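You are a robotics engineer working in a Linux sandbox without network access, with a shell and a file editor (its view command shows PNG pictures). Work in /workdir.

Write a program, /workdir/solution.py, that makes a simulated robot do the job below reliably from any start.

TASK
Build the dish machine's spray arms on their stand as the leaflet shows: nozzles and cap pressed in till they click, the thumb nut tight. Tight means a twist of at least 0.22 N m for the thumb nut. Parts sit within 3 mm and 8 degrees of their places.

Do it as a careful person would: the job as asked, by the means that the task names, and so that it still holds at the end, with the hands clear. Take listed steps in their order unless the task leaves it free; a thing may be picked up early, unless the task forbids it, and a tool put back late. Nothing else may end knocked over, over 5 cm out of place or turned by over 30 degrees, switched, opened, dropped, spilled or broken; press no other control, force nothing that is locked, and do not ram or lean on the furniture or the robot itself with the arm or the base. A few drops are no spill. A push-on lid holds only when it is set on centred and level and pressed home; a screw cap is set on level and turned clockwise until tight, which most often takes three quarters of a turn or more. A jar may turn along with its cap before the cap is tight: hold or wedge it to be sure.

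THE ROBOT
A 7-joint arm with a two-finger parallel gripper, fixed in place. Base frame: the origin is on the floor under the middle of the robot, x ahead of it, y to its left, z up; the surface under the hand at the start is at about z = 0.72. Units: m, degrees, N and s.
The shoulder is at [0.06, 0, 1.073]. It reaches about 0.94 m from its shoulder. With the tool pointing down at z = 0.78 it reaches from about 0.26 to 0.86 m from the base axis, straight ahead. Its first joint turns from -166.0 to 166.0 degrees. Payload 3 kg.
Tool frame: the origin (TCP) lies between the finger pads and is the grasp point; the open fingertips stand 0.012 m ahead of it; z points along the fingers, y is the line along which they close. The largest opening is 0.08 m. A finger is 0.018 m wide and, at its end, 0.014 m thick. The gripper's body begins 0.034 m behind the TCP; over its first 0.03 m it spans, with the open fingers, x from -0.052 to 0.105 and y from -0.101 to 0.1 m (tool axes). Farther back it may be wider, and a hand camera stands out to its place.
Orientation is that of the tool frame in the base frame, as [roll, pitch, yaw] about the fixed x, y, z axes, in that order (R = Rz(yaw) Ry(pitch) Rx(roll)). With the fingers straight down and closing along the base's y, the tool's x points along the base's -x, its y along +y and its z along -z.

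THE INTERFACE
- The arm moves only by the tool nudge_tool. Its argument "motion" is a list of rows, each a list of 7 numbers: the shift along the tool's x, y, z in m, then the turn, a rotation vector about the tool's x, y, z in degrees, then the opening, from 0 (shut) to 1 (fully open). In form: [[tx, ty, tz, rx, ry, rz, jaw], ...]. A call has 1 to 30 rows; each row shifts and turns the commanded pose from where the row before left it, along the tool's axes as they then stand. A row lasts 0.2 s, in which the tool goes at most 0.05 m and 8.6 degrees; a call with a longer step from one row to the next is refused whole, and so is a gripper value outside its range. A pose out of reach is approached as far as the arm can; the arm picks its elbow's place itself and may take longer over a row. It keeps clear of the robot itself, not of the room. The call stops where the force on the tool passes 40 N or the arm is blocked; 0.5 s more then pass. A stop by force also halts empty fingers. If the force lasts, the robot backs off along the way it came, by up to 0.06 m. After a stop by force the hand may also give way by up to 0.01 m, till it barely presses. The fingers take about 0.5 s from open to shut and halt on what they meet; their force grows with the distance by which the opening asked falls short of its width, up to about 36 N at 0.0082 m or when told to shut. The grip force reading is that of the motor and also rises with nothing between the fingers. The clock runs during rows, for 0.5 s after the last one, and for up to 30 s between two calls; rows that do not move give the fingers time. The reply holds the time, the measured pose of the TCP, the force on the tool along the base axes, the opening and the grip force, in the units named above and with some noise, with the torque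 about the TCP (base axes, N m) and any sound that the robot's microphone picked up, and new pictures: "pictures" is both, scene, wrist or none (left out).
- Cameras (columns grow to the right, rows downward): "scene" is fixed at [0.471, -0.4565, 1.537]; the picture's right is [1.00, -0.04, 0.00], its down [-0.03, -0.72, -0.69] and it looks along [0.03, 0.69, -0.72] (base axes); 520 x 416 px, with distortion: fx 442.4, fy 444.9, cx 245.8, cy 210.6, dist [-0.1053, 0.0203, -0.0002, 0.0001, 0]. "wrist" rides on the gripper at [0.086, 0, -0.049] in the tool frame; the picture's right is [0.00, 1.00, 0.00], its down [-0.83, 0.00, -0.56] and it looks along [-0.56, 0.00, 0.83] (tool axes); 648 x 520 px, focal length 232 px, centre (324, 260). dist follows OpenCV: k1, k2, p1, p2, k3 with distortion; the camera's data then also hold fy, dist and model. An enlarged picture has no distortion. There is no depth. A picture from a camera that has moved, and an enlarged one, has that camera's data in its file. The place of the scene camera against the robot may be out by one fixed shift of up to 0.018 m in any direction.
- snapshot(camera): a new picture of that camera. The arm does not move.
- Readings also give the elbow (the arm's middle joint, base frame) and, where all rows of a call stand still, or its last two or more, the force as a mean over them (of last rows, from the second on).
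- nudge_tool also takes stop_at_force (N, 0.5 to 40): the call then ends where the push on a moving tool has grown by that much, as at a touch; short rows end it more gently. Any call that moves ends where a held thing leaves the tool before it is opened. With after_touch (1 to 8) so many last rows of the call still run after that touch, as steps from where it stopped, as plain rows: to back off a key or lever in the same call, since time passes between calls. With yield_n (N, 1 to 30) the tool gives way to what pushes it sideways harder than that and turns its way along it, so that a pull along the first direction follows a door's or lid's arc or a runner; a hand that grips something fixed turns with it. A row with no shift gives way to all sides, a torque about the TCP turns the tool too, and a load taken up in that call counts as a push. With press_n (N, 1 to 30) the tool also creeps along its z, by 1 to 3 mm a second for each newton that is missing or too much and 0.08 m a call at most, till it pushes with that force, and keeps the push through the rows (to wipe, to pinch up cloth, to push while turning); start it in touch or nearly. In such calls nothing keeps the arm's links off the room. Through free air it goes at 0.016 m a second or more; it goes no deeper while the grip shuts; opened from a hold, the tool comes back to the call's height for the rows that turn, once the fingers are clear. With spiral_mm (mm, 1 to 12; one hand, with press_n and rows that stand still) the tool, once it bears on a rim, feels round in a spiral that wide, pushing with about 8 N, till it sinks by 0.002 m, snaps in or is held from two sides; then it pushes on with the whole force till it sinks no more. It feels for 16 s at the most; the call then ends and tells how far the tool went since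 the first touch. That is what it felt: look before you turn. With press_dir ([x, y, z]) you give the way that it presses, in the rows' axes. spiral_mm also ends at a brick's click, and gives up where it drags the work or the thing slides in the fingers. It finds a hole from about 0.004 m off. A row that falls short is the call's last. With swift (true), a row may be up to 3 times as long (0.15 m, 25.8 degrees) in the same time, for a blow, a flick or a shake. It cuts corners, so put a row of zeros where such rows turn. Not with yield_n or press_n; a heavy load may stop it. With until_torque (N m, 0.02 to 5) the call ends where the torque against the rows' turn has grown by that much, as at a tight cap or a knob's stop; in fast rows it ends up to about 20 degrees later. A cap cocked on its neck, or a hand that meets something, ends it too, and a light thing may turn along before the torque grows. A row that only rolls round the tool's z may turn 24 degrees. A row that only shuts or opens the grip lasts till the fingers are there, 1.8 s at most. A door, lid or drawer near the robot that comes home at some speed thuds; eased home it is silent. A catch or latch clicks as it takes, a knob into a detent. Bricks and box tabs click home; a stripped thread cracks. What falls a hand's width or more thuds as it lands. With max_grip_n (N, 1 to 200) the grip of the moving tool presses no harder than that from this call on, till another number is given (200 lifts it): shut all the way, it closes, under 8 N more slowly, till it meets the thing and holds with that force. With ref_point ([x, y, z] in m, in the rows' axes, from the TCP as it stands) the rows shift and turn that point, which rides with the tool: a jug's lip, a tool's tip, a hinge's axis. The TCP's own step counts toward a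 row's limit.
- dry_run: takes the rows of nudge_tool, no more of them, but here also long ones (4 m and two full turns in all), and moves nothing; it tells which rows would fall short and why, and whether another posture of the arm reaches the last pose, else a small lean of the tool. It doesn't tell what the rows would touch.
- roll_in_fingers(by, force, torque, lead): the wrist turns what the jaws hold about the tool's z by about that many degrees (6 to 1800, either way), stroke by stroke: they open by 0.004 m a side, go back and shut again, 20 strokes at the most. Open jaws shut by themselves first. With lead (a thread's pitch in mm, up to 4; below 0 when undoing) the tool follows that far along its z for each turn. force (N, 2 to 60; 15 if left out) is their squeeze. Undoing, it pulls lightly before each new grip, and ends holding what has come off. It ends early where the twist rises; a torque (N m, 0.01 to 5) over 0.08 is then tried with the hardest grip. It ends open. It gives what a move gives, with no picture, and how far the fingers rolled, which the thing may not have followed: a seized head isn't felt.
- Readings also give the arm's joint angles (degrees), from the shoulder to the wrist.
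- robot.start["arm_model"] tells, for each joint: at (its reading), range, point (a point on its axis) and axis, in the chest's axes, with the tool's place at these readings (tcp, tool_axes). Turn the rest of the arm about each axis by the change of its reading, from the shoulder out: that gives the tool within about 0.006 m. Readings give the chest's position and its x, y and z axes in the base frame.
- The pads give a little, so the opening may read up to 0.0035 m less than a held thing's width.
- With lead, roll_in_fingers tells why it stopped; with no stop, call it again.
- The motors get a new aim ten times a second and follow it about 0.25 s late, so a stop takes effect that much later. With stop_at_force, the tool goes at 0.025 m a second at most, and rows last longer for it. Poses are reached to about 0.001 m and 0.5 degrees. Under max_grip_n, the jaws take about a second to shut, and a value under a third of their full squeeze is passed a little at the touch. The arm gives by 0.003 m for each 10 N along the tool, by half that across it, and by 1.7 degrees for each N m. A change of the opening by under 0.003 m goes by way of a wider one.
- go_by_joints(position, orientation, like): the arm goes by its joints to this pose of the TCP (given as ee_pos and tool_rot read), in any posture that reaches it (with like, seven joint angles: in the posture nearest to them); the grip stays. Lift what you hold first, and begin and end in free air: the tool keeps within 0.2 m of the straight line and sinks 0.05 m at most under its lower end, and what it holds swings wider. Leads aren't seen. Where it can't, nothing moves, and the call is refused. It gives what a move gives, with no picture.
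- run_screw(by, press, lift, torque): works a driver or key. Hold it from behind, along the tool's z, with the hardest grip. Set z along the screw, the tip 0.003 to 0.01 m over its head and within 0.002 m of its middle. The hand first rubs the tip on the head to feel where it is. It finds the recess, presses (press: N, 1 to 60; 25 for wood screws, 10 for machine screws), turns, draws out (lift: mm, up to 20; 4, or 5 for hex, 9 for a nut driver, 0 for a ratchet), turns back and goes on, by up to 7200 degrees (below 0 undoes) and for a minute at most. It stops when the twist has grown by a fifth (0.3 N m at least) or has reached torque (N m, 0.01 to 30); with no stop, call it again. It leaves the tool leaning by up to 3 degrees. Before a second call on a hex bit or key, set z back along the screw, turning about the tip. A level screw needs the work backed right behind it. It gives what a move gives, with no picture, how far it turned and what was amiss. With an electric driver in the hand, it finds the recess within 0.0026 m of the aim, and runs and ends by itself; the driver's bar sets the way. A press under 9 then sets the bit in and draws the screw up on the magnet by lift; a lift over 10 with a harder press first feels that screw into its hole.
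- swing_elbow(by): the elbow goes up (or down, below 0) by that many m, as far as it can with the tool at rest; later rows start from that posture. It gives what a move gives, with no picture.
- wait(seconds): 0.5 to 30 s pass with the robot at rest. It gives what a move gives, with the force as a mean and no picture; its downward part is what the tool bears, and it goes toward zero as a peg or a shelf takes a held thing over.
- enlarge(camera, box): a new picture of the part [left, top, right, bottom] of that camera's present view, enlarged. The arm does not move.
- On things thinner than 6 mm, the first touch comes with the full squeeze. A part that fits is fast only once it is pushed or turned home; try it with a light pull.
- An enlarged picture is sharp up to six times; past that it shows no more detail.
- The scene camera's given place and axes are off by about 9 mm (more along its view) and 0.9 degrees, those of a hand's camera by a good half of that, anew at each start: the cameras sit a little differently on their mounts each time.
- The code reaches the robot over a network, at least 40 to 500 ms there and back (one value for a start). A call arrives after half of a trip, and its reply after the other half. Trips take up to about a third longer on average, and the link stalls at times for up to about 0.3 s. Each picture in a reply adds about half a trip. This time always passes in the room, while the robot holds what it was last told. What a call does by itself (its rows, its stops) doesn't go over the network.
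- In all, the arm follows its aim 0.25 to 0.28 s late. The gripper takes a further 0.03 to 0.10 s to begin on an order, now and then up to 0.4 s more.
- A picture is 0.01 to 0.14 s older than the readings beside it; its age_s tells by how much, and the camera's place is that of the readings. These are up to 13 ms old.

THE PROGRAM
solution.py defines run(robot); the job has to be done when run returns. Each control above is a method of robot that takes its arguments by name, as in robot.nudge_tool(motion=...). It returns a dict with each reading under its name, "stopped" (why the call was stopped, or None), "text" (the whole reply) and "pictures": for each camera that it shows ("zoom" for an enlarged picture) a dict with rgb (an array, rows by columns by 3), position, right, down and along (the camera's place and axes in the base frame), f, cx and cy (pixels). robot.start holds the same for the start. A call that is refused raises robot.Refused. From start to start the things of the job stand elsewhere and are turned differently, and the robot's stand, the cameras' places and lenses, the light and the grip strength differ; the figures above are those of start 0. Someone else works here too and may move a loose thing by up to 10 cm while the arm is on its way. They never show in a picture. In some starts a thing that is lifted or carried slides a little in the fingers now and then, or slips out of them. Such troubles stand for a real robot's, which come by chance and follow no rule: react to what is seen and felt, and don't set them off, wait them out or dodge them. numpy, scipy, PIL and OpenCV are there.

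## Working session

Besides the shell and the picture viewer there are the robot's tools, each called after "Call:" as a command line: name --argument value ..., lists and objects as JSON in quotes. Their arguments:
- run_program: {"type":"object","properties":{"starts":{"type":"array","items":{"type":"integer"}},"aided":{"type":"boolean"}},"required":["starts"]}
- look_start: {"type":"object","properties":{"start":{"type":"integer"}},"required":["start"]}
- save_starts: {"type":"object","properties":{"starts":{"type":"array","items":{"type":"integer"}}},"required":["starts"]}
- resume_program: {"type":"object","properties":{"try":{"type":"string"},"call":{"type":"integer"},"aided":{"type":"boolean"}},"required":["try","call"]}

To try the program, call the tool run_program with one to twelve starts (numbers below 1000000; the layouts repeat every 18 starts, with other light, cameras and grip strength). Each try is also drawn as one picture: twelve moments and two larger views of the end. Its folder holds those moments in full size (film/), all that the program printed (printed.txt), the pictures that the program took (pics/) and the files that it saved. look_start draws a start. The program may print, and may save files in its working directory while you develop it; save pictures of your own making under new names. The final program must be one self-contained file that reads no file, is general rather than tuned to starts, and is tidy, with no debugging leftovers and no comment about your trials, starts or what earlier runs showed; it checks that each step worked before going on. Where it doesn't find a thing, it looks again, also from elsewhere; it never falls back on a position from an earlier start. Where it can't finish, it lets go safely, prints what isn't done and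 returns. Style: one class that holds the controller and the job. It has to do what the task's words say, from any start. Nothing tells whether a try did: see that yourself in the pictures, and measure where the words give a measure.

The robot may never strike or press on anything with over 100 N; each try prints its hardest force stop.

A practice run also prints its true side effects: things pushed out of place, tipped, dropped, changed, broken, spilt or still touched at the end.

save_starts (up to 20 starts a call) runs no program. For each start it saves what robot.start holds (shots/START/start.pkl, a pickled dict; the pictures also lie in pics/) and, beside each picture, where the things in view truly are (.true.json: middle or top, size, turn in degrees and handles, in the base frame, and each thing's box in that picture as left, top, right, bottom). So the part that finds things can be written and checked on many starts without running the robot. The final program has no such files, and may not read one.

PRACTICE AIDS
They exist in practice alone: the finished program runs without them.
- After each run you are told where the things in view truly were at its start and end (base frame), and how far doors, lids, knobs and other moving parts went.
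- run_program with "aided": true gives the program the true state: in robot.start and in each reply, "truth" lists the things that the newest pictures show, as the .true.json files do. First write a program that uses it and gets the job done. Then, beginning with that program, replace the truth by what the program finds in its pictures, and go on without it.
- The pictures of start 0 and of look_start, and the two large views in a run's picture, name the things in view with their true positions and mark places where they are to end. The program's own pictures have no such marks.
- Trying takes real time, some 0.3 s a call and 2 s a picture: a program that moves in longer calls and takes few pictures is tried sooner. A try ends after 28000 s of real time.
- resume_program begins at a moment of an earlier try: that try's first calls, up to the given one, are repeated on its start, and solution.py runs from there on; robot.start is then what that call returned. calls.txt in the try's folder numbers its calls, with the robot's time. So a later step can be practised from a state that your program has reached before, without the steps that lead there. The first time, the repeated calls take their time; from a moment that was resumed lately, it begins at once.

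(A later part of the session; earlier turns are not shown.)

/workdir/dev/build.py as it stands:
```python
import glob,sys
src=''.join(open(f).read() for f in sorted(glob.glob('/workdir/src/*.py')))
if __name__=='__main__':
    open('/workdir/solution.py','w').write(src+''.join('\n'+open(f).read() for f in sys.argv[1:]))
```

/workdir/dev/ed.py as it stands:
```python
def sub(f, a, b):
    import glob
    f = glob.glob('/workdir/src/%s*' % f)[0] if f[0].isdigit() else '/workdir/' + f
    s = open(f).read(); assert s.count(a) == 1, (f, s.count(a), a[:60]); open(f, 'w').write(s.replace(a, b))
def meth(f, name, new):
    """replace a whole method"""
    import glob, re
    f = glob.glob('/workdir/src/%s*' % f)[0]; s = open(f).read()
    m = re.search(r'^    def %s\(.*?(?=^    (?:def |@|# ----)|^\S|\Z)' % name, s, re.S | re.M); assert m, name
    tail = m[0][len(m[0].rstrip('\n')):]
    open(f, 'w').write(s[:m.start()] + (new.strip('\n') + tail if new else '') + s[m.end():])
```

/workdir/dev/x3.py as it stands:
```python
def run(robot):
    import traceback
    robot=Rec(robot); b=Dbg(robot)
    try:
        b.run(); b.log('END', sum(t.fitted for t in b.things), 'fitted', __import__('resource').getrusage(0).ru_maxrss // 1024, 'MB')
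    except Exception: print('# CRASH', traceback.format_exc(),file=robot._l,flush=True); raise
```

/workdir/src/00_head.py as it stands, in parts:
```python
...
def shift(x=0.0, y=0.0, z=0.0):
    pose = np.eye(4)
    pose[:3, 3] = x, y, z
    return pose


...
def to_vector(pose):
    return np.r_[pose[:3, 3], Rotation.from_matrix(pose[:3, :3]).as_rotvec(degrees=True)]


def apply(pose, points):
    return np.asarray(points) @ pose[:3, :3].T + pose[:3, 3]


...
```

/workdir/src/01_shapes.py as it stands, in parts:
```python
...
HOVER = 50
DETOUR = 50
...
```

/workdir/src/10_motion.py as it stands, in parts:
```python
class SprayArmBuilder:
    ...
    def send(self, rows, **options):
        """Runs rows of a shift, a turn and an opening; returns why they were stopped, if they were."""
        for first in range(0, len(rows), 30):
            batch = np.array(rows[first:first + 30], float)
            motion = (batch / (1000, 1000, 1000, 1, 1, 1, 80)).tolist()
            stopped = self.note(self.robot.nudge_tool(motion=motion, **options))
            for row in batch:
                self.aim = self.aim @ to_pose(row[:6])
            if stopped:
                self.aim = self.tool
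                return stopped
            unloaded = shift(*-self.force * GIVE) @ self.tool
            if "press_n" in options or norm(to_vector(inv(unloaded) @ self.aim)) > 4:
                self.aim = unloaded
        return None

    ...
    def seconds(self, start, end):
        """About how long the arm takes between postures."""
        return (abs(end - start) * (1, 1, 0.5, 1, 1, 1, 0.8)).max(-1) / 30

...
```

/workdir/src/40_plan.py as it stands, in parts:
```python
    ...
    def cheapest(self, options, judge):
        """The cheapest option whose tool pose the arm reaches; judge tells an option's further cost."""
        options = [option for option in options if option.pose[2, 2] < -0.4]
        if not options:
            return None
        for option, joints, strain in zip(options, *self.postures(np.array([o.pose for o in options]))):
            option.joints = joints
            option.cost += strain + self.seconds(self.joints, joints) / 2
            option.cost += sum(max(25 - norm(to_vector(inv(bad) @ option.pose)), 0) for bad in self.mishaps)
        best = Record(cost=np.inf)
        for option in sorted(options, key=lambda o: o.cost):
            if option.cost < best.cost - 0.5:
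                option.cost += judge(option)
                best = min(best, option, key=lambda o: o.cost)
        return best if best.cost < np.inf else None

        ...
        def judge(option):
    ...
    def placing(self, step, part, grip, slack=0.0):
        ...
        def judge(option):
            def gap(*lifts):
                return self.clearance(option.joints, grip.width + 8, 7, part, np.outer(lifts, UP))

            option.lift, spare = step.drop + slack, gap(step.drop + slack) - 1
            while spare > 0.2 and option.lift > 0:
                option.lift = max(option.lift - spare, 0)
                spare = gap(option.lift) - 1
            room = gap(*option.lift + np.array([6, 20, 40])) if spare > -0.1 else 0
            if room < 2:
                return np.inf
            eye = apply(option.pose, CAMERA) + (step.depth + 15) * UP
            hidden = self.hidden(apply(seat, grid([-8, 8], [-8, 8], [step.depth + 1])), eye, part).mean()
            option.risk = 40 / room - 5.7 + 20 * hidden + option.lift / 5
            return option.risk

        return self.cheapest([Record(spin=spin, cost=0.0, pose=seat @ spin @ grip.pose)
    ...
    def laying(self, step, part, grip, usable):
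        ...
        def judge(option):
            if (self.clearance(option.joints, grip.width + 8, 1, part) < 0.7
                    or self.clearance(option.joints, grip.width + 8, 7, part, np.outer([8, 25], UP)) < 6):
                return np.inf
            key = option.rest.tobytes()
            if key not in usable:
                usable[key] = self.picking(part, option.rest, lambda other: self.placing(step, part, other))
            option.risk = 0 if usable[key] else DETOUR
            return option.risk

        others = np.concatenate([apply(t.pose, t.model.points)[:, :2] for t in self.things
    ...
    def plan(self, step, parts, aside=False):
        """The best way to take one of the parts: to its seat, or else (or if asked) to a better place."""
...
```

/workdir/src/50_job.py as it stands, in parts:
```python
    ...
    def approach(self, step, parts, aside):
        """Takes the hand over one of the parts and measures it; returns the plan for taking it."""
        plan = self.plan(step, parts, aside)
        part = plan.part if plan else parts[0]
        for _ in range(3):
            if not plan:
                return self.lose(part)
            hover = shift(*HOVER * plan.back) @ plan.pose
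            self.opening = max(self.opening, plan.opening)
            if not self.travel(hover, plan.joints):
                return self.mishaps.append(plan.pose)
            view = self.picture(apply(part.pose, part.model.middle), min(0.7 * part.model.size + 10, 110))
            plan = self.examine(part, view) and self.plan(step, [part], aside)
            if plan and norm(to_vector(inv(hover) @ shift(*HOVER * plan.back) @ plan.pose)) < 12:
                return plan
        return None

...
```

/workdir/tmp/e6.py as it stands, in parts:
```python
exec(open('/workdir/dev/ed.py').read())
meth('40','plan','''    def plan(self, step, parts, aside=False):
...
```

```bash
cd /workdir && cp -r src src_v027 && cat > tmp/e.py <<'E'
exec(open('/workdir/dev/ed.py').read())
sub('40','''        """The cheapest option whose tool pose the arm reaches; judge tells an option's further cost."""''',
'''        """The cheapest option whose tool pose the arm reaches; judge tells an option's further risk."""''')
sub('40','''            option.cost += strain + self.seconds(self.joints, joints) / 2
            option.cost += sum(max(25 - norm(to_vector(inv(bad) @ option.pose)), 0) for bad in self.mishaps)
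''','''            option.risk = strain + sum(max(25 - apart(bad, option.pose), 0) for bad in self.mishaps)
            option.cost += option.risk + self.seconds(self.joints, joints) / 2
''')
sub('40','''                option.cost += judge(option)
''','''                risk = judge(option)
                option.risk, option.cost = option.risk + risk, option.cost + risk
''')
sub('40','''            option.risk = 40 / room - 5.7 + 20 * hidden + option.lift / 5
            return option.risk
''','''            return 40 / room - 5.7 + 20 * hidden + option.lift / 5
''')
sub('40','''            option.risk = 0 if usable[key] else DETOUR
            return option.risk
''','''            return 0 if usable[key] else DETOUR
''')
sub('00','''def apply(pose, points):''','''def apart(a, b):
    """How far two poses differ, with a degree counted as a mm."""
    return norm(to_vector(inv(a) @ b))


def apply(pose, points):''')
sub('10','''norm(to_vector(inv(unloaded) @ self.aim)) > 4''','''apart(unloaded, self.aim) > 4''')
sub('50','''norm(to_vector(inv(hover) @ shift(*HOVER * plan.back) @ plan.pose)) < 12''','''apart(hover, shift(*HOVER * plan.back) @ plan.pose) < 12''')
E
python3 tmp/e.py; nproc; ls -d runs/02[2-7]* | tr '\n' ' '
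for d in 022_start54 023_start55 023_start56 023_start57 023_start58 023_start59 023_start60 023_start61 027_start62 022_start63 027_start64 027_start65 027_start66 027_start67 022_start68 027_start69 027_start70 027_start71; do echo $d; done | OMP_NUM_THREADS=1 timeout 550 xargs -P 4 -n 1 python3 dev/t17.py | cut -c1-420
```

```text
2
runs/022_start44 runs/022_start46 runs/022_start48 runs/022_start49 runs/022_start52 runs/022_start54 runs/022_start63 runs/022_start68 runs/023_start55 runs/023_start56 runs/023_start57 runs/023_start58 runs/023_start59 runs/023_start60 runs/023_start61 runs/023_start72 runs/024_start56 runs/025_start61 runs/026_start55 runs/027_start62 runs/027_start64 runs/027_start65 runs/027_start66 runs/027_start67 runs/027_start69 runs/027_start70 runs/027_start71 023_start55 79s wasm c13 r0 x-15 t30/30 l0 | rinm c1 r0 x0 t2/0 l2
023_start57 81s wasm c13 r0 x-15 t30/30 l0 | rinm c1 r0 x0 t5/0 l2
022_start54 107s [cap 0>8] | wasm c13 r0 x-15 t30/30 l0 | wase c24 r0 x-1 t25/25 l-1 | wase c24 r1 x1 t50/40 l4 | rinm c1 r0 x0 t4/0 l2 | rine c25 r0 x-1 t0/0 l-1 | rine c25 r1 x2 t50/40 l2
023_start59 65s wasm c13 r0 x-15 t30/30 l0 | rinm c2 r0 x0 t8/0 l2
023_start58 95s [cap 1>13] | wasm c13 r0 x-15 t30/30 l0 | rinm c8 r0 x0 t19/0 l0 | capp c13 r0 x0 t20/20 l0
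023_start60 75s wasm c14 r0 x-15 t30/30 l0 | rinm c2 r0 x0 t11/0 l2
023_start61 98s wasm c14 r1 x-15 t30/30 l0 | rinm c1 r0 x0 t12/0 l2
027_start62 75s wasm c14 r1 x-15 t30/30 l0 | rinm c1 r0 x0 t1/0 l2
023_start56 263s wasm c14 r0 x-15 t30/30 l0 | rinm c2 r0 x0 t1/0 l2 | rine c33 r0 x1 t50/20 l-1 | rine c28 r0 x2 t50/40 l2
022_start63 95s [wash nozzle 24>65] | ASIDE | wasm c14 r1 x-15 t30/30 l0 | wase c23 r0 x-1 t25/25 l-1 | wase c24 r1 x1 t50/40 l4 | rinm c1 r0 x0 t4/0 l2
027_start65 90s wasm c14 r0 x-15 t30/30 l0 | rinm c1 r0 x0 t2/0 l2
027_start64 102s wasm c14 r0 x-15 t30/30 l0 | rinm c5 r0 x0 t0/0 l0
027_start67 101s [thumb nut 1>8] | wasm c13 r0 x-15 t30/30 l0 | rinm c2 r0 x0 t11/0 l2
027_start69 85s wasm c14 r1 x-15 t30/30 l0 | wase c51 r0 x1 t0/0 l-1 | wase c27 r1 x1 t50/40 l4 | rinm c1 r0 x0 t1/0 l2
027_start70 87s [thumb nut 1>inf] | ASIDE | wasm c13 r0 x-15 t30/30 l0 | rinm c1 r0 x0 t2/0 l2
027_start66 223s [rinse nozzle 1>inf] | ASIDE | wasm c14 r0 x-15 t30/30 l0 | wase c34 r1 x1 t45/25 l-1 | wase c24 r1 x1 t45/45 l4 | rinm c2 r0 x0 t4/0 l2
027_start71 55s wasm c14 r0 x-15 t30/30 l0 | rinm c1 r0 x0 t0/0 l2
022_start68 165s wasm c13 r0 x-15 t30/30 l0 | wase c23 r0 x-1 t25/25 l-1 | wase c27 r3 x1 t40/50 l5 | core c31 r2 x1 t50/40 l4 | core c33 r0 x1 t50/20 l-1 | core c38 r2 x-3 t25/65 l4 | rinm c1 r0 x0 t6/0 l2
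```

```bash
cd /workdir && cat src/20_vision.py
```

```text
    # ---- Pictures and model fitting ----

    @staticmethod
    def view(picture):
        """A picture with its camera's pose, its edge tensor and its colour classes."""
        given = shift(*np.asarray(picture["position"]) * 1000)
        axes = np.array([picture["right"], picture["down"], picture["along"]]).T
        given[:3, :3] = Rotation.from_matrix(axes).as_matrix()
        rgb = np.ascontiguousarray(picture["rgb"], np.uint8)
        f, centre = picture["f"], np.array([picture["cx"], picture["cy"]]) - 0.5
        if "dist" in picture:
            lens = np.array([[f, 0, centre[0]], [0, picture["fy"], centre[1]], [0, 0, 1]])
            plain = np.array([[f, 0, centre[0]], [0, f, centre[1]], [0, 0, 1]])
            rgb = cv2.undistort(rgb, lens, np.array(picture["dist"], float), None, plain)
        level = cv2.GaussianBlur(np.log(rgb.astype(np.float32) + 40), (0, 0), 0.8)
        gx, gy = (cv2.Scharr(level, cv2.CV_32F, *d, scale=1 / 32) for d in ((1, 0), (0, 1)))
        tensor = np.dstack([(a * b) @ np.full(3, 1 / 3, np.float32)
                            for a, b in ((gx, gx), (gx, gy), (gy, gy))])
        tensor = np.int16(tensor * PACKING / np.sqrt(tensor[..., :1] + tensor[..., 2:] + 1e-12))
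        hue, saturation, value = cv2.split(cv2.cvtColor(rgb, cv2.COLOR_RGB2HSV))
        vivid = (saturation > 90) & (value > 45)
        classes = {RED: vivid & ((hue < 8) | (hue > 168)) & (saturation > 120),
                   YELLOW: vivid & (hue >= 11) & (hue < 38),
                   GREEN: vivid & (hue >= 45) & (hue < 88),
                   BLUE: vivid & (hue >= 98) & (hue < 130) & (saturation > 150),
                   BROWN: (saturation > 55) & (value > 45) & (hue < 15)}
        colours = np.uint8(np.select(list(classes.values()), list(classes), PLAIN))
        return Record(rgb=rgb, f=f, centre=centre, given=given, tensor=tensor, colours=colours, maps={},
                      pose=given, size=np.array(rgb.shape[1::-1]), free=np.ones(rgb.shape[:2], bool))

    def picture(self, point=None, radius=None):
        """A picture of the hand camera, enlarged to a radius around a point if these are given."""
        if radius is None:
            view = self.view(self.robot.snapshot(camera="wrist")["pictures"]["wrist"])
        else:
            self.lens.pose = self.tool @ self.mount @ self.camera_fix
            pixel, depth = self.project(self.lens, point)
            size = self.lens.size
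            half = size * np.clip(self.lens.f * radius / depth / size[1], 1 / 12, 0.48)
            pixel = np.clip(pixel, half, size - half)
            box = np.r_[pixel - half, pixel + half].round(1).tolist()
            view = self.view(self.robot.enlarge(camera="wrist", box=box)["pictures"]["zoom"])
        view.given[:3, 3] = (self.tool @ self.mount)[:3, 3]
        view.pose = view.given @ self.camera_fix
        free = np.ones(view.free.shape, np.uint8)
        finger = (FINGER + (0, self.width / 2, 0)) * (1.1, 1, 1.1)
        for part in (finger, finger * (1, -1, 1), block((-18, 18), (-101, 101), (-60, -33), 200)):
            pixels = self.project(view, apply(self.tool, part))[0]
            cv2.fillConvexPoly(free, cv2.convexHull(np.int32(np.clip(pixels, -2e4, 2e4))), 0)
        view.free = free > 0
        return view

    def look(self, point, radius, away, side=None, floor=0):
        """Takes the camera to a distance from a point, if wished on one side (a heading) of it."""
        stances = grid(np.arange(0, 360, 15), [-30, -15, 0, 15, 30])
        sight = shift(*turn("y", -20)[:3, 2] * -away - CAMERA)
        poses = np.array([shift(*point) @ pointing(*stance) @ sight for stance in stances])
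        poses[:, 2, 3] = np.maximum(poses[:, 2, 3], floor)
        joints, cost = self.postures(poses)
        cost += self.seconds(self.joints, joints) + (stances[:, 1] / 15) ** 2
        if side is not None:
            cost += abs((stances[:, 0] - side + 180) % 360 - 180) / 8
        free = (k for k in np.argsort(cost) if cost[k] < np.inf and self.clearance(joints[k], 80, 25) >= 25)
        any(self.travel(poses[k], joints[k]) for k in islice(free, 3))
        return self.picture(point, radius)

    def hidden(self, points, eye, part):
        """Which of the points lie behind other things than a part, as seen from an eye."""
        steps = np.arange(2, min(norm(eye - points[0]), 250), 3)
        probes = points[:, None] + unit(eye - points)[:, None] * steps[:, None]
        return (self.gaps(probes.reshape(-1, 3), 1, ignore=(part,)).reshape(len(points), -1) < 0.1).any(1)

    def unhidden(self, view, thing, model):
        """A view less the spots where other things hide the edges of this one's model."""
        points, pixels, _, depths = self.edges(model, thing.pose, view)
        free, seen = np.uint8(view.free), np.flatnonzero(self.lookup(view.free, pixels))
        for k in seen[self.hidden(points[seen], view.pose[:3, 3], thing)] if len(seen) else ():
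            cv2.circle(free, tuple(map(int, pixels[k])), int(1 + 1.8 * view.f / depths[k]), 0, -1)
        return Record(**{**vars(view), "free": free > 0})

    @staticmethod
    def project(view, points):
        """Pixels and depths of points."""
        local = (points - view.pose[:3, 3]) @ view.pose[:3, :3]
        depth = np.maximum(local[..., 2:], 1)
        return view.centre + view.f * local[..., :2] / depth, depth[..., 0]

    @staticmethod
    def ground(view, pixels, height):
        """The points at a height that pixels show."""
        rays = np.insert((pixels - view.centre) / view.f, 2, 1, -1) @ view.pose[:3, :3].T
        return view.pose[:3, 3] + rays * (height - view.pose[2, 3]) / np.minimum(rays[..., 2:], -0.05)

    def sharpest(self, views, point, count):
        """The views that show a point in the finest detail, each from a place of its own."""
        def detail(view):
            pixels, depth = self.project(view, point + grid([-10, 10], [-10, 10], [0]))
            return view.f / depth[0] * self.lookup(view.free, pixels).mean() ** 2

        kept = []
        for view in sorted(filter(detail, views), key=detail, reverse=True):
            if all(norm(view.pose[:3, 3] - other.pose[:3, 3]) > 10 for other in kept):
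                kept.append(view)
        return kept[:2] + [view for view in kept[2:count] if detail(view) > 0.5 * detail(kept[0])]

    def coverage(self, model, pose, views):
        """The share of a model that lies within at least one of the views."""
        points = apply(pose, model.points)
        return np.any([self.lookup(view.free, self.project(view, points)[0]) for view in views], 0).mean()

    @staticmethod
    def lookup(image, pixels):
        """An image's values at pixels, zero outside it."""
        u, v = np.moveaxis(np.rint(pixels).astype(int), -1, 0)
        inside = (u > 1) & (v > 1) & (u < image.shape[1] - 2) & (v < image.shape[0] - 2)
        return image[v * inside, u * inside] * inside

    @staticmethod
    def strength(tensor, nx, ny):
        """How surely an edge with this normal is there, from 0 to 1, by a packed edge tensor."""
        packed = np.moveaxis(tensor, -1, 0).astype(np.float32, order="C") / PACKING
        xx, xy, yy = packed * (packed[0] + packed[2])
        across = np.maximum(xx * nx * nx + 2 * xy * nx * ny + yy * ny * ny, 0)
        excess = np.maximum(np.sqrt(across) - 1.5 * np.sqrt(np.maximum(xx + yy - across, 0)) - 0.002, 0)
        return excess / (excess + 0.012)

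    @staticmethod
    def visible(model, eye, fineness):
        """Which of a model's edge samples show from a point in its frame."""
        away = eye - model.middle
        key = (*np.rint(unit(away) * fineness).astype(int), int(fineness * model.size / norm(away) / 2))
        if key not in model.outlines:
            rays = unit(eye - model.points)
            left, right = (model.left * rays).sum(1) > 0, (model.right * rays).sum(1) > 0
            index = np.flatnonzero((left ^ right) | (model.sharp & left & right))
            starts = model.points[index] + 0.15 * (model.left[index] + model.right[index])
            steps = np.geomspace(0.8, 0.6 * model.size, 14)
            probes = starts[:, None] + rays[index, None] * steps[:, None]
            gaps = distance(model.solids, probes.reshape(-1, 3)).reshape(len(index), -1)
            model.outlines[key] = index[gaps.min(1) > -0.1]
        return model.outlines[key]

    def edges(self, model, pose, view, most=600):
        """A model's visible edge samples: points, their pixels, normals in the picture, depths."""
        eye = view.pose[:3, 3] - pose[:3, 3]
        spin = heading(eye @ pose[:3, :3])
        pose = pose @ turn("z", spin - spin % model.period if model.period else spin)
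        index = self.visible(model, eye @ pose[:3, :3], 40 if most > 100 else 8)
        if len(index) > most:
            index = index[np.linspace(0, len(index) - 1, most).astype(int)]
        points = apply(pose, model.points[index])
        pixels, depth = self.project(view, points)
        ahead = self.project(view, points + 0.1 * model.tangents[index] @ pose[:3, :3].T)[0]
        return points, pixels, unit(ahead - pixels)[:, ::-1] * (1, -1), depth

    def match(self, model, pose, view, reach):
        """For each edge sample in sight, the best edge of the picture within reach (mm) of it."""
        points, pixels, normals, depth = self.edges(model, pose, view)
        seen = self.lookup(view.free, pixels)
        if seen.sum() < 8:
            return None
        points, pixels, normals, depth = points[seen], pixels[seen], normals[seen], depth[seen]
        scale = view.f / depth
        span = np.maximum(reach * scale, 1.3)
        half = int(min(span.max(), 60)) + 2
        steps = np.arange(-half, half + 1)
        spots = (pixels[:, None] + normals[:, None] * steps[:, None]).astype(np.float32)
        tensor = cv2.remap(view.tensor, spots, None, cv2.INTER_LINEAR)
        s = self.strength(tensor, normals[:, :1], normals[:, 1:])
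        before, here, after = s[:, :-2], s[:, 1:-1], s[:, 2:]
        offset = steps[1:-1] + np.clip((after - before) / (4 * here - 2 * (before + after) + 1e-6), -0.5, 0.5)
        worth = here * (here >= before) * (here > after) * np.exp(-(offset / span[:, None]) ** 2)
        best = np.arange(len(points)), worth.argmax(1)
        slope = np.c_[normals, -(normals * (pixels - view.centre)).sum(1) / view.f] @ view.pose[:3, :3].T
        return Record(points=points, slope=slope, gap=offset[best] / scale, worth=worth[best],
                      scale=scale, span=span / scale)

    def fit(self, model, pose, views, reaches=REACHES, prior=None):
        """Moves a model onto the pictures' edges; returns its score and pose.

        prior is (pose, axes, spreads): how far, in these axes, it may shift and turn from that pose.
        """
        home, axes, spreads = prior or (pose, np.eye(3), (6, 6, 6, 20, 20, 20))
        spring = np.kron(np.eye(2), axes.T) / np.array(spreads, float)[:, None]
        for reach in reaches:
            found = [m for m in (self.match(model, pose, view, reach) for view in views) if m]
            if not found:
                return 0.0, pose
            points, slope, gap, worth, scale, span = (
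                np.concatenate([vars(m)[name] for m in found]) for name in vars(found[0]))
            middle = apply(pose, model.middle)
            rows = np.c_[slope, np.radians(np.cross(points - middle, slope))]
            drift = np.r_[middle - apply(home, model.middle), to_vector(pose @ inv(home))[3:]]
            step = np.zeros(6)
            for _ in range(4):
                weight = worth / (1 + ((gap - rows @ step) / (0.4 * span)) ** 2) / (0.1 + 2 / scale ** 2)
                step = np.linalg.solve(rows.T * weight @ rows + spring.T @ spring,
                                       rows.T * weight @ gap - spring.T @ spring @ drift)
            pose = shift(*middle) @ to_pose(step) @ shift(*-middle) @ pose
        return self.score(model, pose, views), pose

    def score(self, model, pose, views):
        """How well the pictures bear a model out at a pose, by edges and colour, from 0 to 1."""
        total = count = 0
        for view in views:
            found = self.match(model, pose, view, 0.5)
            if found:
                pixels = self.project(view, apply(pose, model.body))[0]
                seen = self.lookup(view.free, pixels)
                share = np.mean(self.lookup(view.colours, pixels[seen]) == model.colour) if seen.any() else 1
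                total += found.worth.sum() * min(1, share / (0.6 if model.colour == PLAIN else 0.25))
                count += len(found.worth)
        return total / max(count, 40)

    def edge_images(self, view):
        """How surely an edge is at each pixel, for eight directions."""
        return [np.uint8(self.strength(view.tensor, *np.float32((np.cos(a), np.sin(a)))) * 255)
                for a in np.arange(8) * np.pi / 8]

    def edge_maps(self, view, radius):
        """The strongest edges within radius pixels of each pixel; the maps last used are kept."""
        entry = next((e for e in self.maps if e.tensor is view.tensor and e.radius == radius), None)
        if not entry:
            disc = cv2.getStructuringElement(cv2.MORPH_ELLIPSE, (2 * radius + 1,) * 2)
            entry = Record(tensor=view.tensor, radius=radius, maps=np.array(
                [cv2.GaussianBlur(cv2.dilate(m, disc), (0, 0), radius / 2 + 1e-3) for m in self.edge_images(view)]))
        self.maps = [entry] + [e for e in self.maps if e is not entry][:11]
        return entry.maps

    def scan(self, model, pose, offsets, views, tolerance):
        """The edge score of a model at a pose shifted by each of the offsets."""
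        total, count = np.zeros(len(offsets)), np.zeros(len(offsets))
        middle = offsets.mean(0)
        pose, offsets = shift(*middle) @ pose, offsets - middle
        for view in views:
            points, _, normals, depth = self.edges(model, pose, view, 64)
            maps = self.edge_maps(view, int(np.ceil(1.5 ** np.rint(
                np.log(tolerance * view.f / max(depth.mean(), 60)) / np.log(1.5)) - 0.6)))
            way = np.rint(np.arctan2(normals[:, 1], normals[:, 0]) * 8 / np.pi).astype(int) % 8
            a = np.float32((points - view.pose[:3, 3]) @ view.pose[:3, :3]).T[:, None, :]
            b = np.float32(offsets @ view.pose[:3, :3]).T[:, :, None]
            zoom = np.float32(view.f) / np.maximum(a[2] + b[2], 1)
            u, v = (((a[i] + b[i]) * zoom + np.float32(view.centre[i] + 0.5)).astype(np.int32) for i in (0, 1))
            inside = (u >= 0) & (v >= 0) & (u < view.size[0]) & (v < view.size[1])
            flat = (v * int(view.size[0]) + u) * inside
            inside &= view.free.ravel()[flat]
            total += (maps.ravel()[flat + way * view.free.size] * inside).sum(1)
            count += inside.sum(1)
        return total / 255 / np.maximum(count, 55)
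```

```bash
cd /workdir && cat src/30_find.py
```

```text
    # ---- Finding things ----

    def plan_view(self, view, image, frame, half, step):
        """An image of a view as seen square on a frame's xy plane, with the points that it shows."""
        x, y = np.meshgrid(*(np.arange(-h, h + step / 2, step) for h in half))
        points = apply(frame, np.dstack([x, y, 0 * x]))
        return cv2.remap(image, np.float32(self.project(view, points)[0]), None, cv2.INTER_LINEAR), points

    def find_board(self, kind, views):
        """The score and pose of the rack or the mat, from the patch of its colour that fits its size best."""
        model, found = SHAPES[kind], []
        for view in views:
            mask, points = self.plan_view(view, np.uint8((view.colours == model.colour) & view.free),
                                          shift(300, 0, TABLE + model.high[2]), (700, 1000), 3)
            mask = cv2.morphologyEx(mask, cv2.MORPH_CLOSE, np.ones((21, 21), np.uint8))
            for contour in cv2.findContours(mask, cv2.RETR_EXTERNAL, cv2.CHAIN_APPROX_SIMPLE)[0]:
                if cv2.contourArea(contour) * 9 > model.high[0] * model.high[1]:
                    middle, sides, yaw = cv2.minAreaRect(np.float32(points[contour[:, 0, 1], contour[:, 0, 0], :2]))
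                    misfit = norm(np.sort(sides)[::-1] / 2 / model.high[:2] - 1)
                    yaw += 90 * (sides[0] < sides[1])
                    found.append((1 - 2 * misfit, shift(*middle, TABLE) @ turn("z", yaw)))
        return max(found, key=lambda f: f[0], default=(0.0, None))

    def find_long(self, kind, views):
        """The score and pose of a long thing, sought along the straight edges in the pictures."""
        model, leaning = SHAPES[kind], kind == "leaflet"
        bar = model.solids[0]
        length, width = bar.outline.max(0)
        ends = np.concatenate([self.ground(view, self.lines(view), TABLE + (5 if leaning else bar.z[1]))
                               for view in views])
        spans = norm(ends[:, 1] - ends[:, 0], axis=1)
        tried, found = [], []
        for k in np.argsort(-spans):
            if not 0.4 * length < spans[k] < 2.1 * length or norm(ends[k, 0, :2]) > 1100 or any(
                    (abs(apply(back, ends[k]))[:, :2] < (1.5 * length, 3)).all() for back in tried):
                continue
            line = shift(*ends[k].mean(0)[:2], TABLE) @ turn("z", heading(ends[k, 1] - ends[k, 0]))
            if leaning and line[:2, 1] @ line[:2, 3] < 0:
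                line = line @ turn("z", 180)
            tried.append(inv(line))
            play = length - spans[k] / 2 + 12
            sides = np.add.outer([-width, width], [-3, 0, 3]).ravel()
            offsets = grid(np.arange(-play, play, 3), sides, [0, 6]) @ line[:3, :3].T
            scores = self.scan(model, line, offsets, views, 2.5)
            found.append((scores.max(), shift(*offsets[scores.argmax()]) @ line))
        spreads = (8, 8, 4, 8, 8, 5) if "arm" in kind else (8, 8, 0.3, 0.1, 0.1, 5)
        fits = []
        for _, pose in sorted(found, key=lambda f: -f[0])[:5]:
            home = pose if "arm" in kind else shift(0, 0, TABLE - pose[2, 3]) @ pose
            score, pose = self.fit(model, pose, views, WIDE_REACHES, (home, np.eye(3), spreads))
            fits.append((score * min(1, self.coverage(model, pose, views) / 0.7), pose))
        return max(fits, key=lambda f: f[0], default=(0.0, None))

    @staticmethod
    def lines(view):
        """The end pixels of a view's straight edges."""
        if "lines" not in view.maps:
            found = cv2.createLineSegmentDetector().detect(np.ascontiguousarray(view.rgb[..., 0]))[0]
            view.maps["lines"] = np.zeros((0, 2, 2)) if found is None else found.reshape(-1, 2, 2)
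        return view.maps["lines"]

    def rack_holes(self, view, rack):
        """The rack's open holes in a view: where they are on the rack, and their pixels."""
        model = SHAPES["rack"]
        offsets = grid(range(-24, 25, 3), range(-24, 25, 3), [0])
        turned = [rack @ turn("z", a) for a in (-6, -3, 0, 3, 6)]
        scores = np.array([self.scan(model, pose, offsets, [view], 3.5) for pose in turned])
        i, j = np.unravel_index(scores.argmax(), scores.shape)
        pose = self.fit(model, shift(*offsets[j]) @ turned[i], [view], WIDE_REACHES)[1]
        rows = []
        for hole in RACK_HOLES:
            patch, points = self.plan_view(view, view.rgb[..., 1] * view.free, pose @ shift(*hole), (10, 10), 0.25)
            rim = norm(points - apply(pose, hole), axis=2) > 8.5
            dark = np.clip((0.88 - patch / max(np.median(patch[rim]), 1)) / 0.2, 0, 1)
            if dark[rim].mean() < 0.01 and 55 < dark.sum() / 16 < 150:
                rows.append(np.r_[hole, self.project(view, np.tensordot(dark, points, 2) / dark.sum())[0]])
        return np.reshape(rows, (-1, 5))

    def calibrate(self, sights, rack, views):
        """Finds how the hand camera sits on its mount from sights of the rack; tells whether it could."""
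        sights = [(view, self.rack_holes(view, rack.pose)) for view in sights]
        sights = [(view, holes) for view, holes in sights if len(holes) >= 5]

        def misses(x):
            pose, rows = rack.pose @ to_pose(np.r_[x[6:9], 0, 0, x[9]]), [x[:3] / 30, x[3:6] / 3, x[8:9] * 3]
            for view, holes in sights:
                view.pose = view.given @ to_pose(x[:6])
                rows.append((self.project(view, apply(pose, holes[:, :3]))[0] - holes[:, 3:]).ravel())
            return np.concatenate(rows)

        best = least_squares(misses, np.zeros(10), loss="soft_l1", f_scale=0.4)
        good = len(sights) >= 3 and np.percentile(abs(best.fun), 80) < 1.0
        if good:
            self.camera_fix = to_pose(best.x[:6])
            rack.pose = rack.pose @ to_pose(np.r_[best.x[6:8], 0, 0, 0, best.x[9]])
        for view in views:
            view.pose = view.given @ self.camera_fix
        return good

    def novelties(self, views, height):
        """Spots at a height where the views show a small closed outline that no known thing explains."""
        spots, maps = [], []
        for view in views:
            unknown = np.uint8(view.free)
            for thing in self.things:
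                if thing.kind in ("rack", "mat", "stand"):
                    _, pixels, _, depths = self.edges(thing.model, thing.pose, view, 2000)
                    for pixel, depth in zip(np.clip(pixels, -99, 999), np.maximum(depths, 60)):
                        cv2.circle(unknown, tuple(map(int, pixel)), int(2 + 2 * view.f / depth), 0, -1)
                elif thing is not self.held:
                    pixels, depths = self.project(view, apply(thing.pose, thing.model.points))
                    if (depths > 10).sum() > 2:
                        hull = cv2.convexHull(np.int32(pixels[depths > 10]))
                        cv2.polylines(cv2.fillConvexPoly(unknown, hull, 0), [hull], True, 0, 5)
            scale = view.f / norm(self.ground(view, view.size / 2, TABLE) - view.pose[:3, 3])
            window = np.ones((int(14 * scale) * 2 + 1,) * 2, np.uint8)
            ways = [cv2.dilate(cv2.blur(edges * unknown, (3, 3)), window) for edges in self.edge_images(view)]
            closed = np.sort(ways, 0)[:4].mean(0) / 255
            worth = cv2.GaussianBlur(closed, (0, 0), 4 * scale) - 0.5 * cv2.blur(closed, (int(130 * scale),) * 2)
            peaks = (worth == cv2.dilate(worth, window)) & (worth > 0.25)
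            spots.append(self.ground(view, np.argwhere(peaks)[:, ::-1], TABLE + height))
            maps.append(worth * view.free)
        spots, kept = np.concatenate(spots), []
        pixels = [self.project(view, spots)[0] for view in views]
        worth = (sum(map(self.lookup, maps, pixels))
                 / (sum(map(self.lookup, [view.free for view in views], pixels)) + 0.7))
        for spot in spots[np.argsort(-worth)]:
            if norm(spot[:2]) < 1050 and all(norm(spot - other) > 14 for other in kept):
                kept.append(spot)
        return kept

    def support(self, points):
        """The height of the table or board under points."""
        heights = np.full(len(points), TABLE)
        for thing in self.things:
            if thing.kind in ("mat", "rack", "stand"):
                top = thing.model.solids[0].z[-1]
                local = apply(inv(thing.pose), points) * (1, 1, 0) + (0, 0, top - 2)
                over = (abs(local) < thing.model.high).all(1)
                over[over] = distance(thing.model.solids, local[over]) < -1.4
                heights[over] = TABLE + top
        return heights

    def attitudes(self, kind, fallen):
        """The ways in which a part may rest, each with the leaning ways that an edge under it allows."""
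        model = SHAPES[kind]
        spins = [turn("z", a) for a in range(0, model.period or 1, 15)]
        downhill = heading(self.thing("mat").pose[:3, 0]) + np.arange(0, 360, 45)
        leans = [turn("z", a) @ turn("y", tilt) @ turn("z", -a) for a, tilt in grid(downhill, [11, 17, 24])]
        if kind in NOZZLES or kind == "cap":
            fallen, leans = True, []
        ways = [(spin, [lean @ spin for lean in leans]) for spin in spins]
        if fallen:
            ways += [(spin @ turn("x", 180), []) for spin in spins if kind not in REVERSIBLE]
            ways += [(turn("z", a) @ turn("y", 100 if kind == "hub" else 90), []) for a in range(0, 360, 20)]
        return ways

    def identify(self, spot, kinds, views, fallen):
        """Scores, kinds and poses of parts that may explain what the views show at a spot."""
        views = self.sharpest(views, spot, 3)
        corner = np.r_[spot[:2] - 100, 0]
        floor = self.support(corner + grid(range(201), range(201), [0])).reshape(201, 201)

        def resting(model, attitude, places):
            points = apply(attitude, model.points - model.middle)
            points = points[points[:, 2] < points[:, 2].min() + 12][::4]
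            cells = np.rint(places[:, None, :2] + points[:, :2] - corner[:2]).astype(int)
            return np.c_[places[:, :2], (floor[cells[..., 0], cells[..., 1]] - points[:, 2]).max(1)]

        found, around = [], spot + grid(range(-16, 17, 2), range(-16, 17, 2), [0])
        colours = [self.lookup(view.colours, self.project(view, around)[0]) for view in views]
        for kind in kinds:
            model = SHAPES[kind]
            if not any(np.mean(seen == model.colour) > 0.04 for seen in colours):
                continue
            places = around if model.size < 40 else spot + grid(range(-30, 31, 3), range(-30, 31, 3), [0])
            for level, leaning in self.attitudes(kind, fallen):
                flat = resting(model, level, places)
                for attitude in [level] + leaning * bool(np.ptp(flat[:, 2]) > 1):
                    middles = resting(model, attitude, places)
                    middles = middles[(middles[:, 2] < flat[:, 2] - 1) | (attitude is level)]
                    if len(middles):
                        pose = attitude @ shift(*-model.middle)
                        scores = self.scan(model, pose, middles, views, 1.2 if model.size < 40 else 1.6)
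                        found.append((scores.max(), kind, shift(*middles[scores.argmax()]) @ pose))
        fits = []
        for rough, kind, pose in sorted(found, key=lambda f: -f[0]):
            if rough > 0.3 and len(fits) < 8 and sum(f[1] == kind for f in fits) < 4:
                reaches = (SHAPES[kind].size / 18,) * 2 + REACHES
                score, pose = self.fit(SHAPES[kind], pose, views, reaches, (pose, np.eye(3), LOOSE))
                fits.append((score * self.coverage(SHAPES[kind], pose, views) ** 2, kind, pose))
        return fits

    def credible(self, score, kind, pose, views):
        """Whether a find stands up: a part on its side has so plain an outline that two views must show it."""
        model = SHAPES[kind]
        if abs(pose[2, 2]) > 0.7 or (model.size < 40 and score > 0.55):
            return score > 0.42
        return sum(self.score(model, pose, [view]) > 0.45 for view in self.sharpest(views, pose[:3, 3], 3)) > 1

    def discover(self, views, fallen=False):
        """Looks in the views for the small parts whose places are not known."""
        for height in (16, 72, 19):
            missing = SMALL_PARTS - Counter(thing.kind for thing in self.things)
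            kinds = [kind for kind in missing if SHAPES[kind].high[2] > height - 10]
            found, misses = [], 0
            for spot in self.novelties(views, height) if kinds else ():
                if misses < 14 and not any(f[0] > 0.45 and self.covers(*f[1:], spot[None], 6) for f in found):
                    fits = [f for f in self.identify(spot, kinds, views, fallen) if self.credible(*f, views)]
                    misses = 0 if any(f[0] > 0.45 for f in fits) else misses + 1
                    found += fits
            for score, kind, pose in sorted(found, key=lambda f: -f[0]):
                if missing[kind] and self.vacant(kind, pose):
                    self.add(kind, self.rested(kind, pose), score)
                    missing[kind] -= 1

    @staticmethod
    def covers(kind, pose, points, margin):
        """Whether a thing, grown by a margin, takes in a good share of these points."""
        solids = [s for s in SHAPES[kind].solids if kind not in SMALL_PARTS or not s.hollow]
        return (distance(solids, apply(inv(pose), points)) < margin).mean() > 0.1

    def vacant(self, kind, pose, part=None):
        """Whether no known thing, but for a part, is in the way of one of this kind at a pose."""
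        body = apply(pose, SHAPES[kind].body)
        return not any(self.covers(t.kind, t.pose, body, -1) for t in self.things if t is not part)

    def rested(self, kind, pose):
        """A part's measured pose, set on what bears it, and level if it is nearly so."""
        model = SHAPES[kind]
        middle = apply(pose, model.middle)
        if kind in REVERSIBLE and pose[2, 2] < 0:
            pose = pose @ turn("x", 180)
        downhill, tilt = turn("z", heading(pose[:3, 2])), angle(pose[:3, 2], UP)
        spin = heading((inv(downhill @ turn("y", tilt)) @ pose)[:3, 0]) if model.period else 0
        even = np.ptp(self.support(apply(pose, model.points))) == 0
        if abs((tilt + 45) % 90 - 45) < (9 if model.size < 40 else 5 if kind in SMALL_PARTS else 12 * even):
            tilt = 90 * round(tilt / 90)
        pose = shift(*middle) @ downhill @ turn("y", tilt) @ turn("z", spin) @ shift(*-model.middle)
        points = apply(pose, model.points)
        rise = (self.support(points) - points[:, 2]).max()
        return shift(0, 0, np.clip(rise, -3, 3) * (rise > -8)) @ pose

    def refit(self, thing, views, spreads, reaches=REACHES, detail=None):
        """Measures a thing, or a detail of it, near its known pose; tells whether the views show it there."""
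        model = detail or thing.model
        views = [self.unhidden(view, thing, model) for view in views]
        score, pose = self.fit(model, thing.pose, views, reaches, (thing.pose, np.eye(3), spreads))
        thing.score = score
        if score > SEEN:
            thing.pose = pose
        return score > SEEN

    def examine(self, part, view):
        """Measures a loose part in a close view, whichever way it lies; tells whether it is there."""
        small = part.kind in SMALL_PARTS
        fits = self.identify(apply(part.pose, part.model.middle), [part.kind], [view], True) if small else []
        fits.append(self.fit(part.model, part.pose, [view], REACHES if small else WIDE_REACHES,
                             (part.pose, np.eye(3), LOOSE)))
        for *_, pose in sorted(fits, key=lambda f: -f[0]):
            if self.vacant(part.kind, pose, part):
                part.pose = self.rested(part.kind, pose)
                break
        level = abs((angle(part.pose[:3, 2], UP) + 45) % 90 - 45) < 0.1
        there = self.refit(part, [view], (3, 3, 0.02, 0.02, 0.02, 10) if level else (3, 3, 0.2, 4, 4, 10))
        part.pose = self.rested(part.kind, part.pose)
        return there and (part.score > 0.47 or not small)

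    def seek(self, kind, views):
        """The pose of a large thing; more pictures, from elsewhere, join the views until it shows."""
        find = self.find_board if kind in ("rack", "mat") else self.find_long
        bearings = [20, -90, 90, -45, 0, 45]
        while True:
            score, pose = find(kind, views)
            if score > SEEN + 0.025 * len(bearings):
                return pose
            if not bearings:
                raise RuntimeError(f"the {kind} is nowhere to be seen")
            views.append(self.look(apply(turn("z", bearings.pop()), [520, 0, TABLE]), None, 440, floor=HIGH))

    def survey(self):
        """Looks over the table, calibrates the hand camera and finds the things; tells whether it could."""
        del self.things[1:]
        wide = [self.view(self.robot.start["pictures"]["scene"]), self.picture()]
        mat, rack = (self.seek(kind, wide)[:3, 3] for kind in ("mat", "rack"))
        row = shift(*(mat + rack) / 2) @ turn("z", heading(rack - mat))
        wide, close, sights = [], [], []
        self.lookouts = apply(row, grid([-420, -140, 140, 420], [0], [0]))
        for point in self.lookouts:
            wide.append(self.look(point, None, 440, heading(-row[:3, 1] * (row[:2, 1] @ row[:2, 3])), HIGH))
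            close += [self.picture(point + across * row[:3, 1], 185) for across in (-115, 115)]
            if norm(point - rack) < 500:
                sights.append(self.picture(rack, 175))
        rack = self.add("rack", self.seek("rack", wide))
        sides = heading(self.tool[:3, 0]) + np.array([90, 160, 80]) * np.sign(self.joints[6] + 45.01)
        sights.append(self.look(rack.pose[:3, 3], 185, 400, sides[0], HIGH))
        self.calibrate(sights, rack, wide + close + sights)
        for kind in ("leaflet", "stand"):
            self.add(kind, self.seek(kind, wide))
        sights += [self.look(rack.pose[:3, 3], 145, 215, side) for side in sides[1:]]
        views = wide + close + sights
        if not self.calibrate(sights, rack, views):
            return False
        for kind in ("mat", "wash arm", "rinse arm"):
            self.add(kind, self.seek(kind, wide))
        for thing in self.things[2:]:
            self.refit(thing, views, LOOSE if thing.kind in GRIPS else LEVEL, WIDE_REACHES)
            if thing.kind in GRIPS:
                thing.pose = self.rested(thing.kind, thing.pose)
        self.discover(views)
        return True

    def loose(self, kind):
        return [thing for thing in self.things if thing.kind == kind and not thing.fitted]

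    def lose(self, part):
        """Forgets where a part is, but for the spot where a search for it should begin."""
        self.things = [thing for thing in self.things if thing is not part]
        self.last_seen = np.r_[part.pose[:2, 3], TABLE]
        self.held = None

    def search(self, kind, count=1):
        """Looks for so many parts of a kind: where one was lost, all over the table, then from other sides."""
        points = sorted(self.lookouts, key=lambda point: norm(point - self.last_seen))
        for sides, point in product([(-40, 40), (-100, -10), (10, 100)], [self.last_seen, *points]):
            if len(self.loose(kind)) >= count:
                return
            wide, close = [], []
            for side in heading(-point) + np.array(sides):
                wide.append(self.look(point, None, 340, side))
                close += [self.picture(point + across * self.tool[:3, 1], 160) for across in (-90, 90)]
            for thing in self.things:
                if thing.kind in SMALL_PARTS and not thing.fitted and self.coverage(thing.model, thing.pose, close) == 1:
                    if self.refit(thing, self.sharpest(close, thing.pose[:3, 3], 2), LOOSE):
                        thing.pose = self.rested(thing.kind, thing.pose)
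                    else:
                        self.lose(thing)
            if kind not in SMALL_PARTS:
                score, pose = self.find_long(kind, wide)
                if score > 0.42 and self.vacant(kind, pose):
                    self.refit(self.add(kind, pose), wide + close, LOOSE, WIDE_REACHES)
            self.discover(wide + close, True)
```

```bash
cd /workdir && python3 dev/build.py && awk 'length>110{n++} length>115{m++} length>120{print FILENAME": "FNR": "length} END{print n,m}' solution.py && python3 dev/build.py dev/rec.py dev/x3.py && df -h /workdir | tail -1 && du -sh runs && cat dev/odd.sh
```

```text
solution.py: 1127: 121
22 7
/dev/vda        252G   11G   71G  13% /
8.9G	runs
#!/bin/bash
# odd.sh prefix: unusual events of the tries
for d in runs/$1*; do echo "== $d $(grep -E '^[0-9]+ ' $d/trace.txt | tail -1 | tr -s ' ' | cut -d' ' -f1-3) $(grep '# END' $d/trace.txt)"
awk '/^[0-9]/{n=$1} /# STEP/{s=$3} /FAILED|NOT SEATED|LOSE|SET DOWN|PRESS HOME|FIND WORK|NONE|CRASH|REFUSED|snug [0-9]|thud|crack|passed its limit|left the tool|blocked|short|ASIDE|SLID|PUSH/{x=$0; sub(/ p\[.*q\[[^]]*\]/,"",x); gsub(/ +/," ",x); print "s" s, "c" n, substr(x,1,130)}' $d/trace.txt | head -${2:-14}; done
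```

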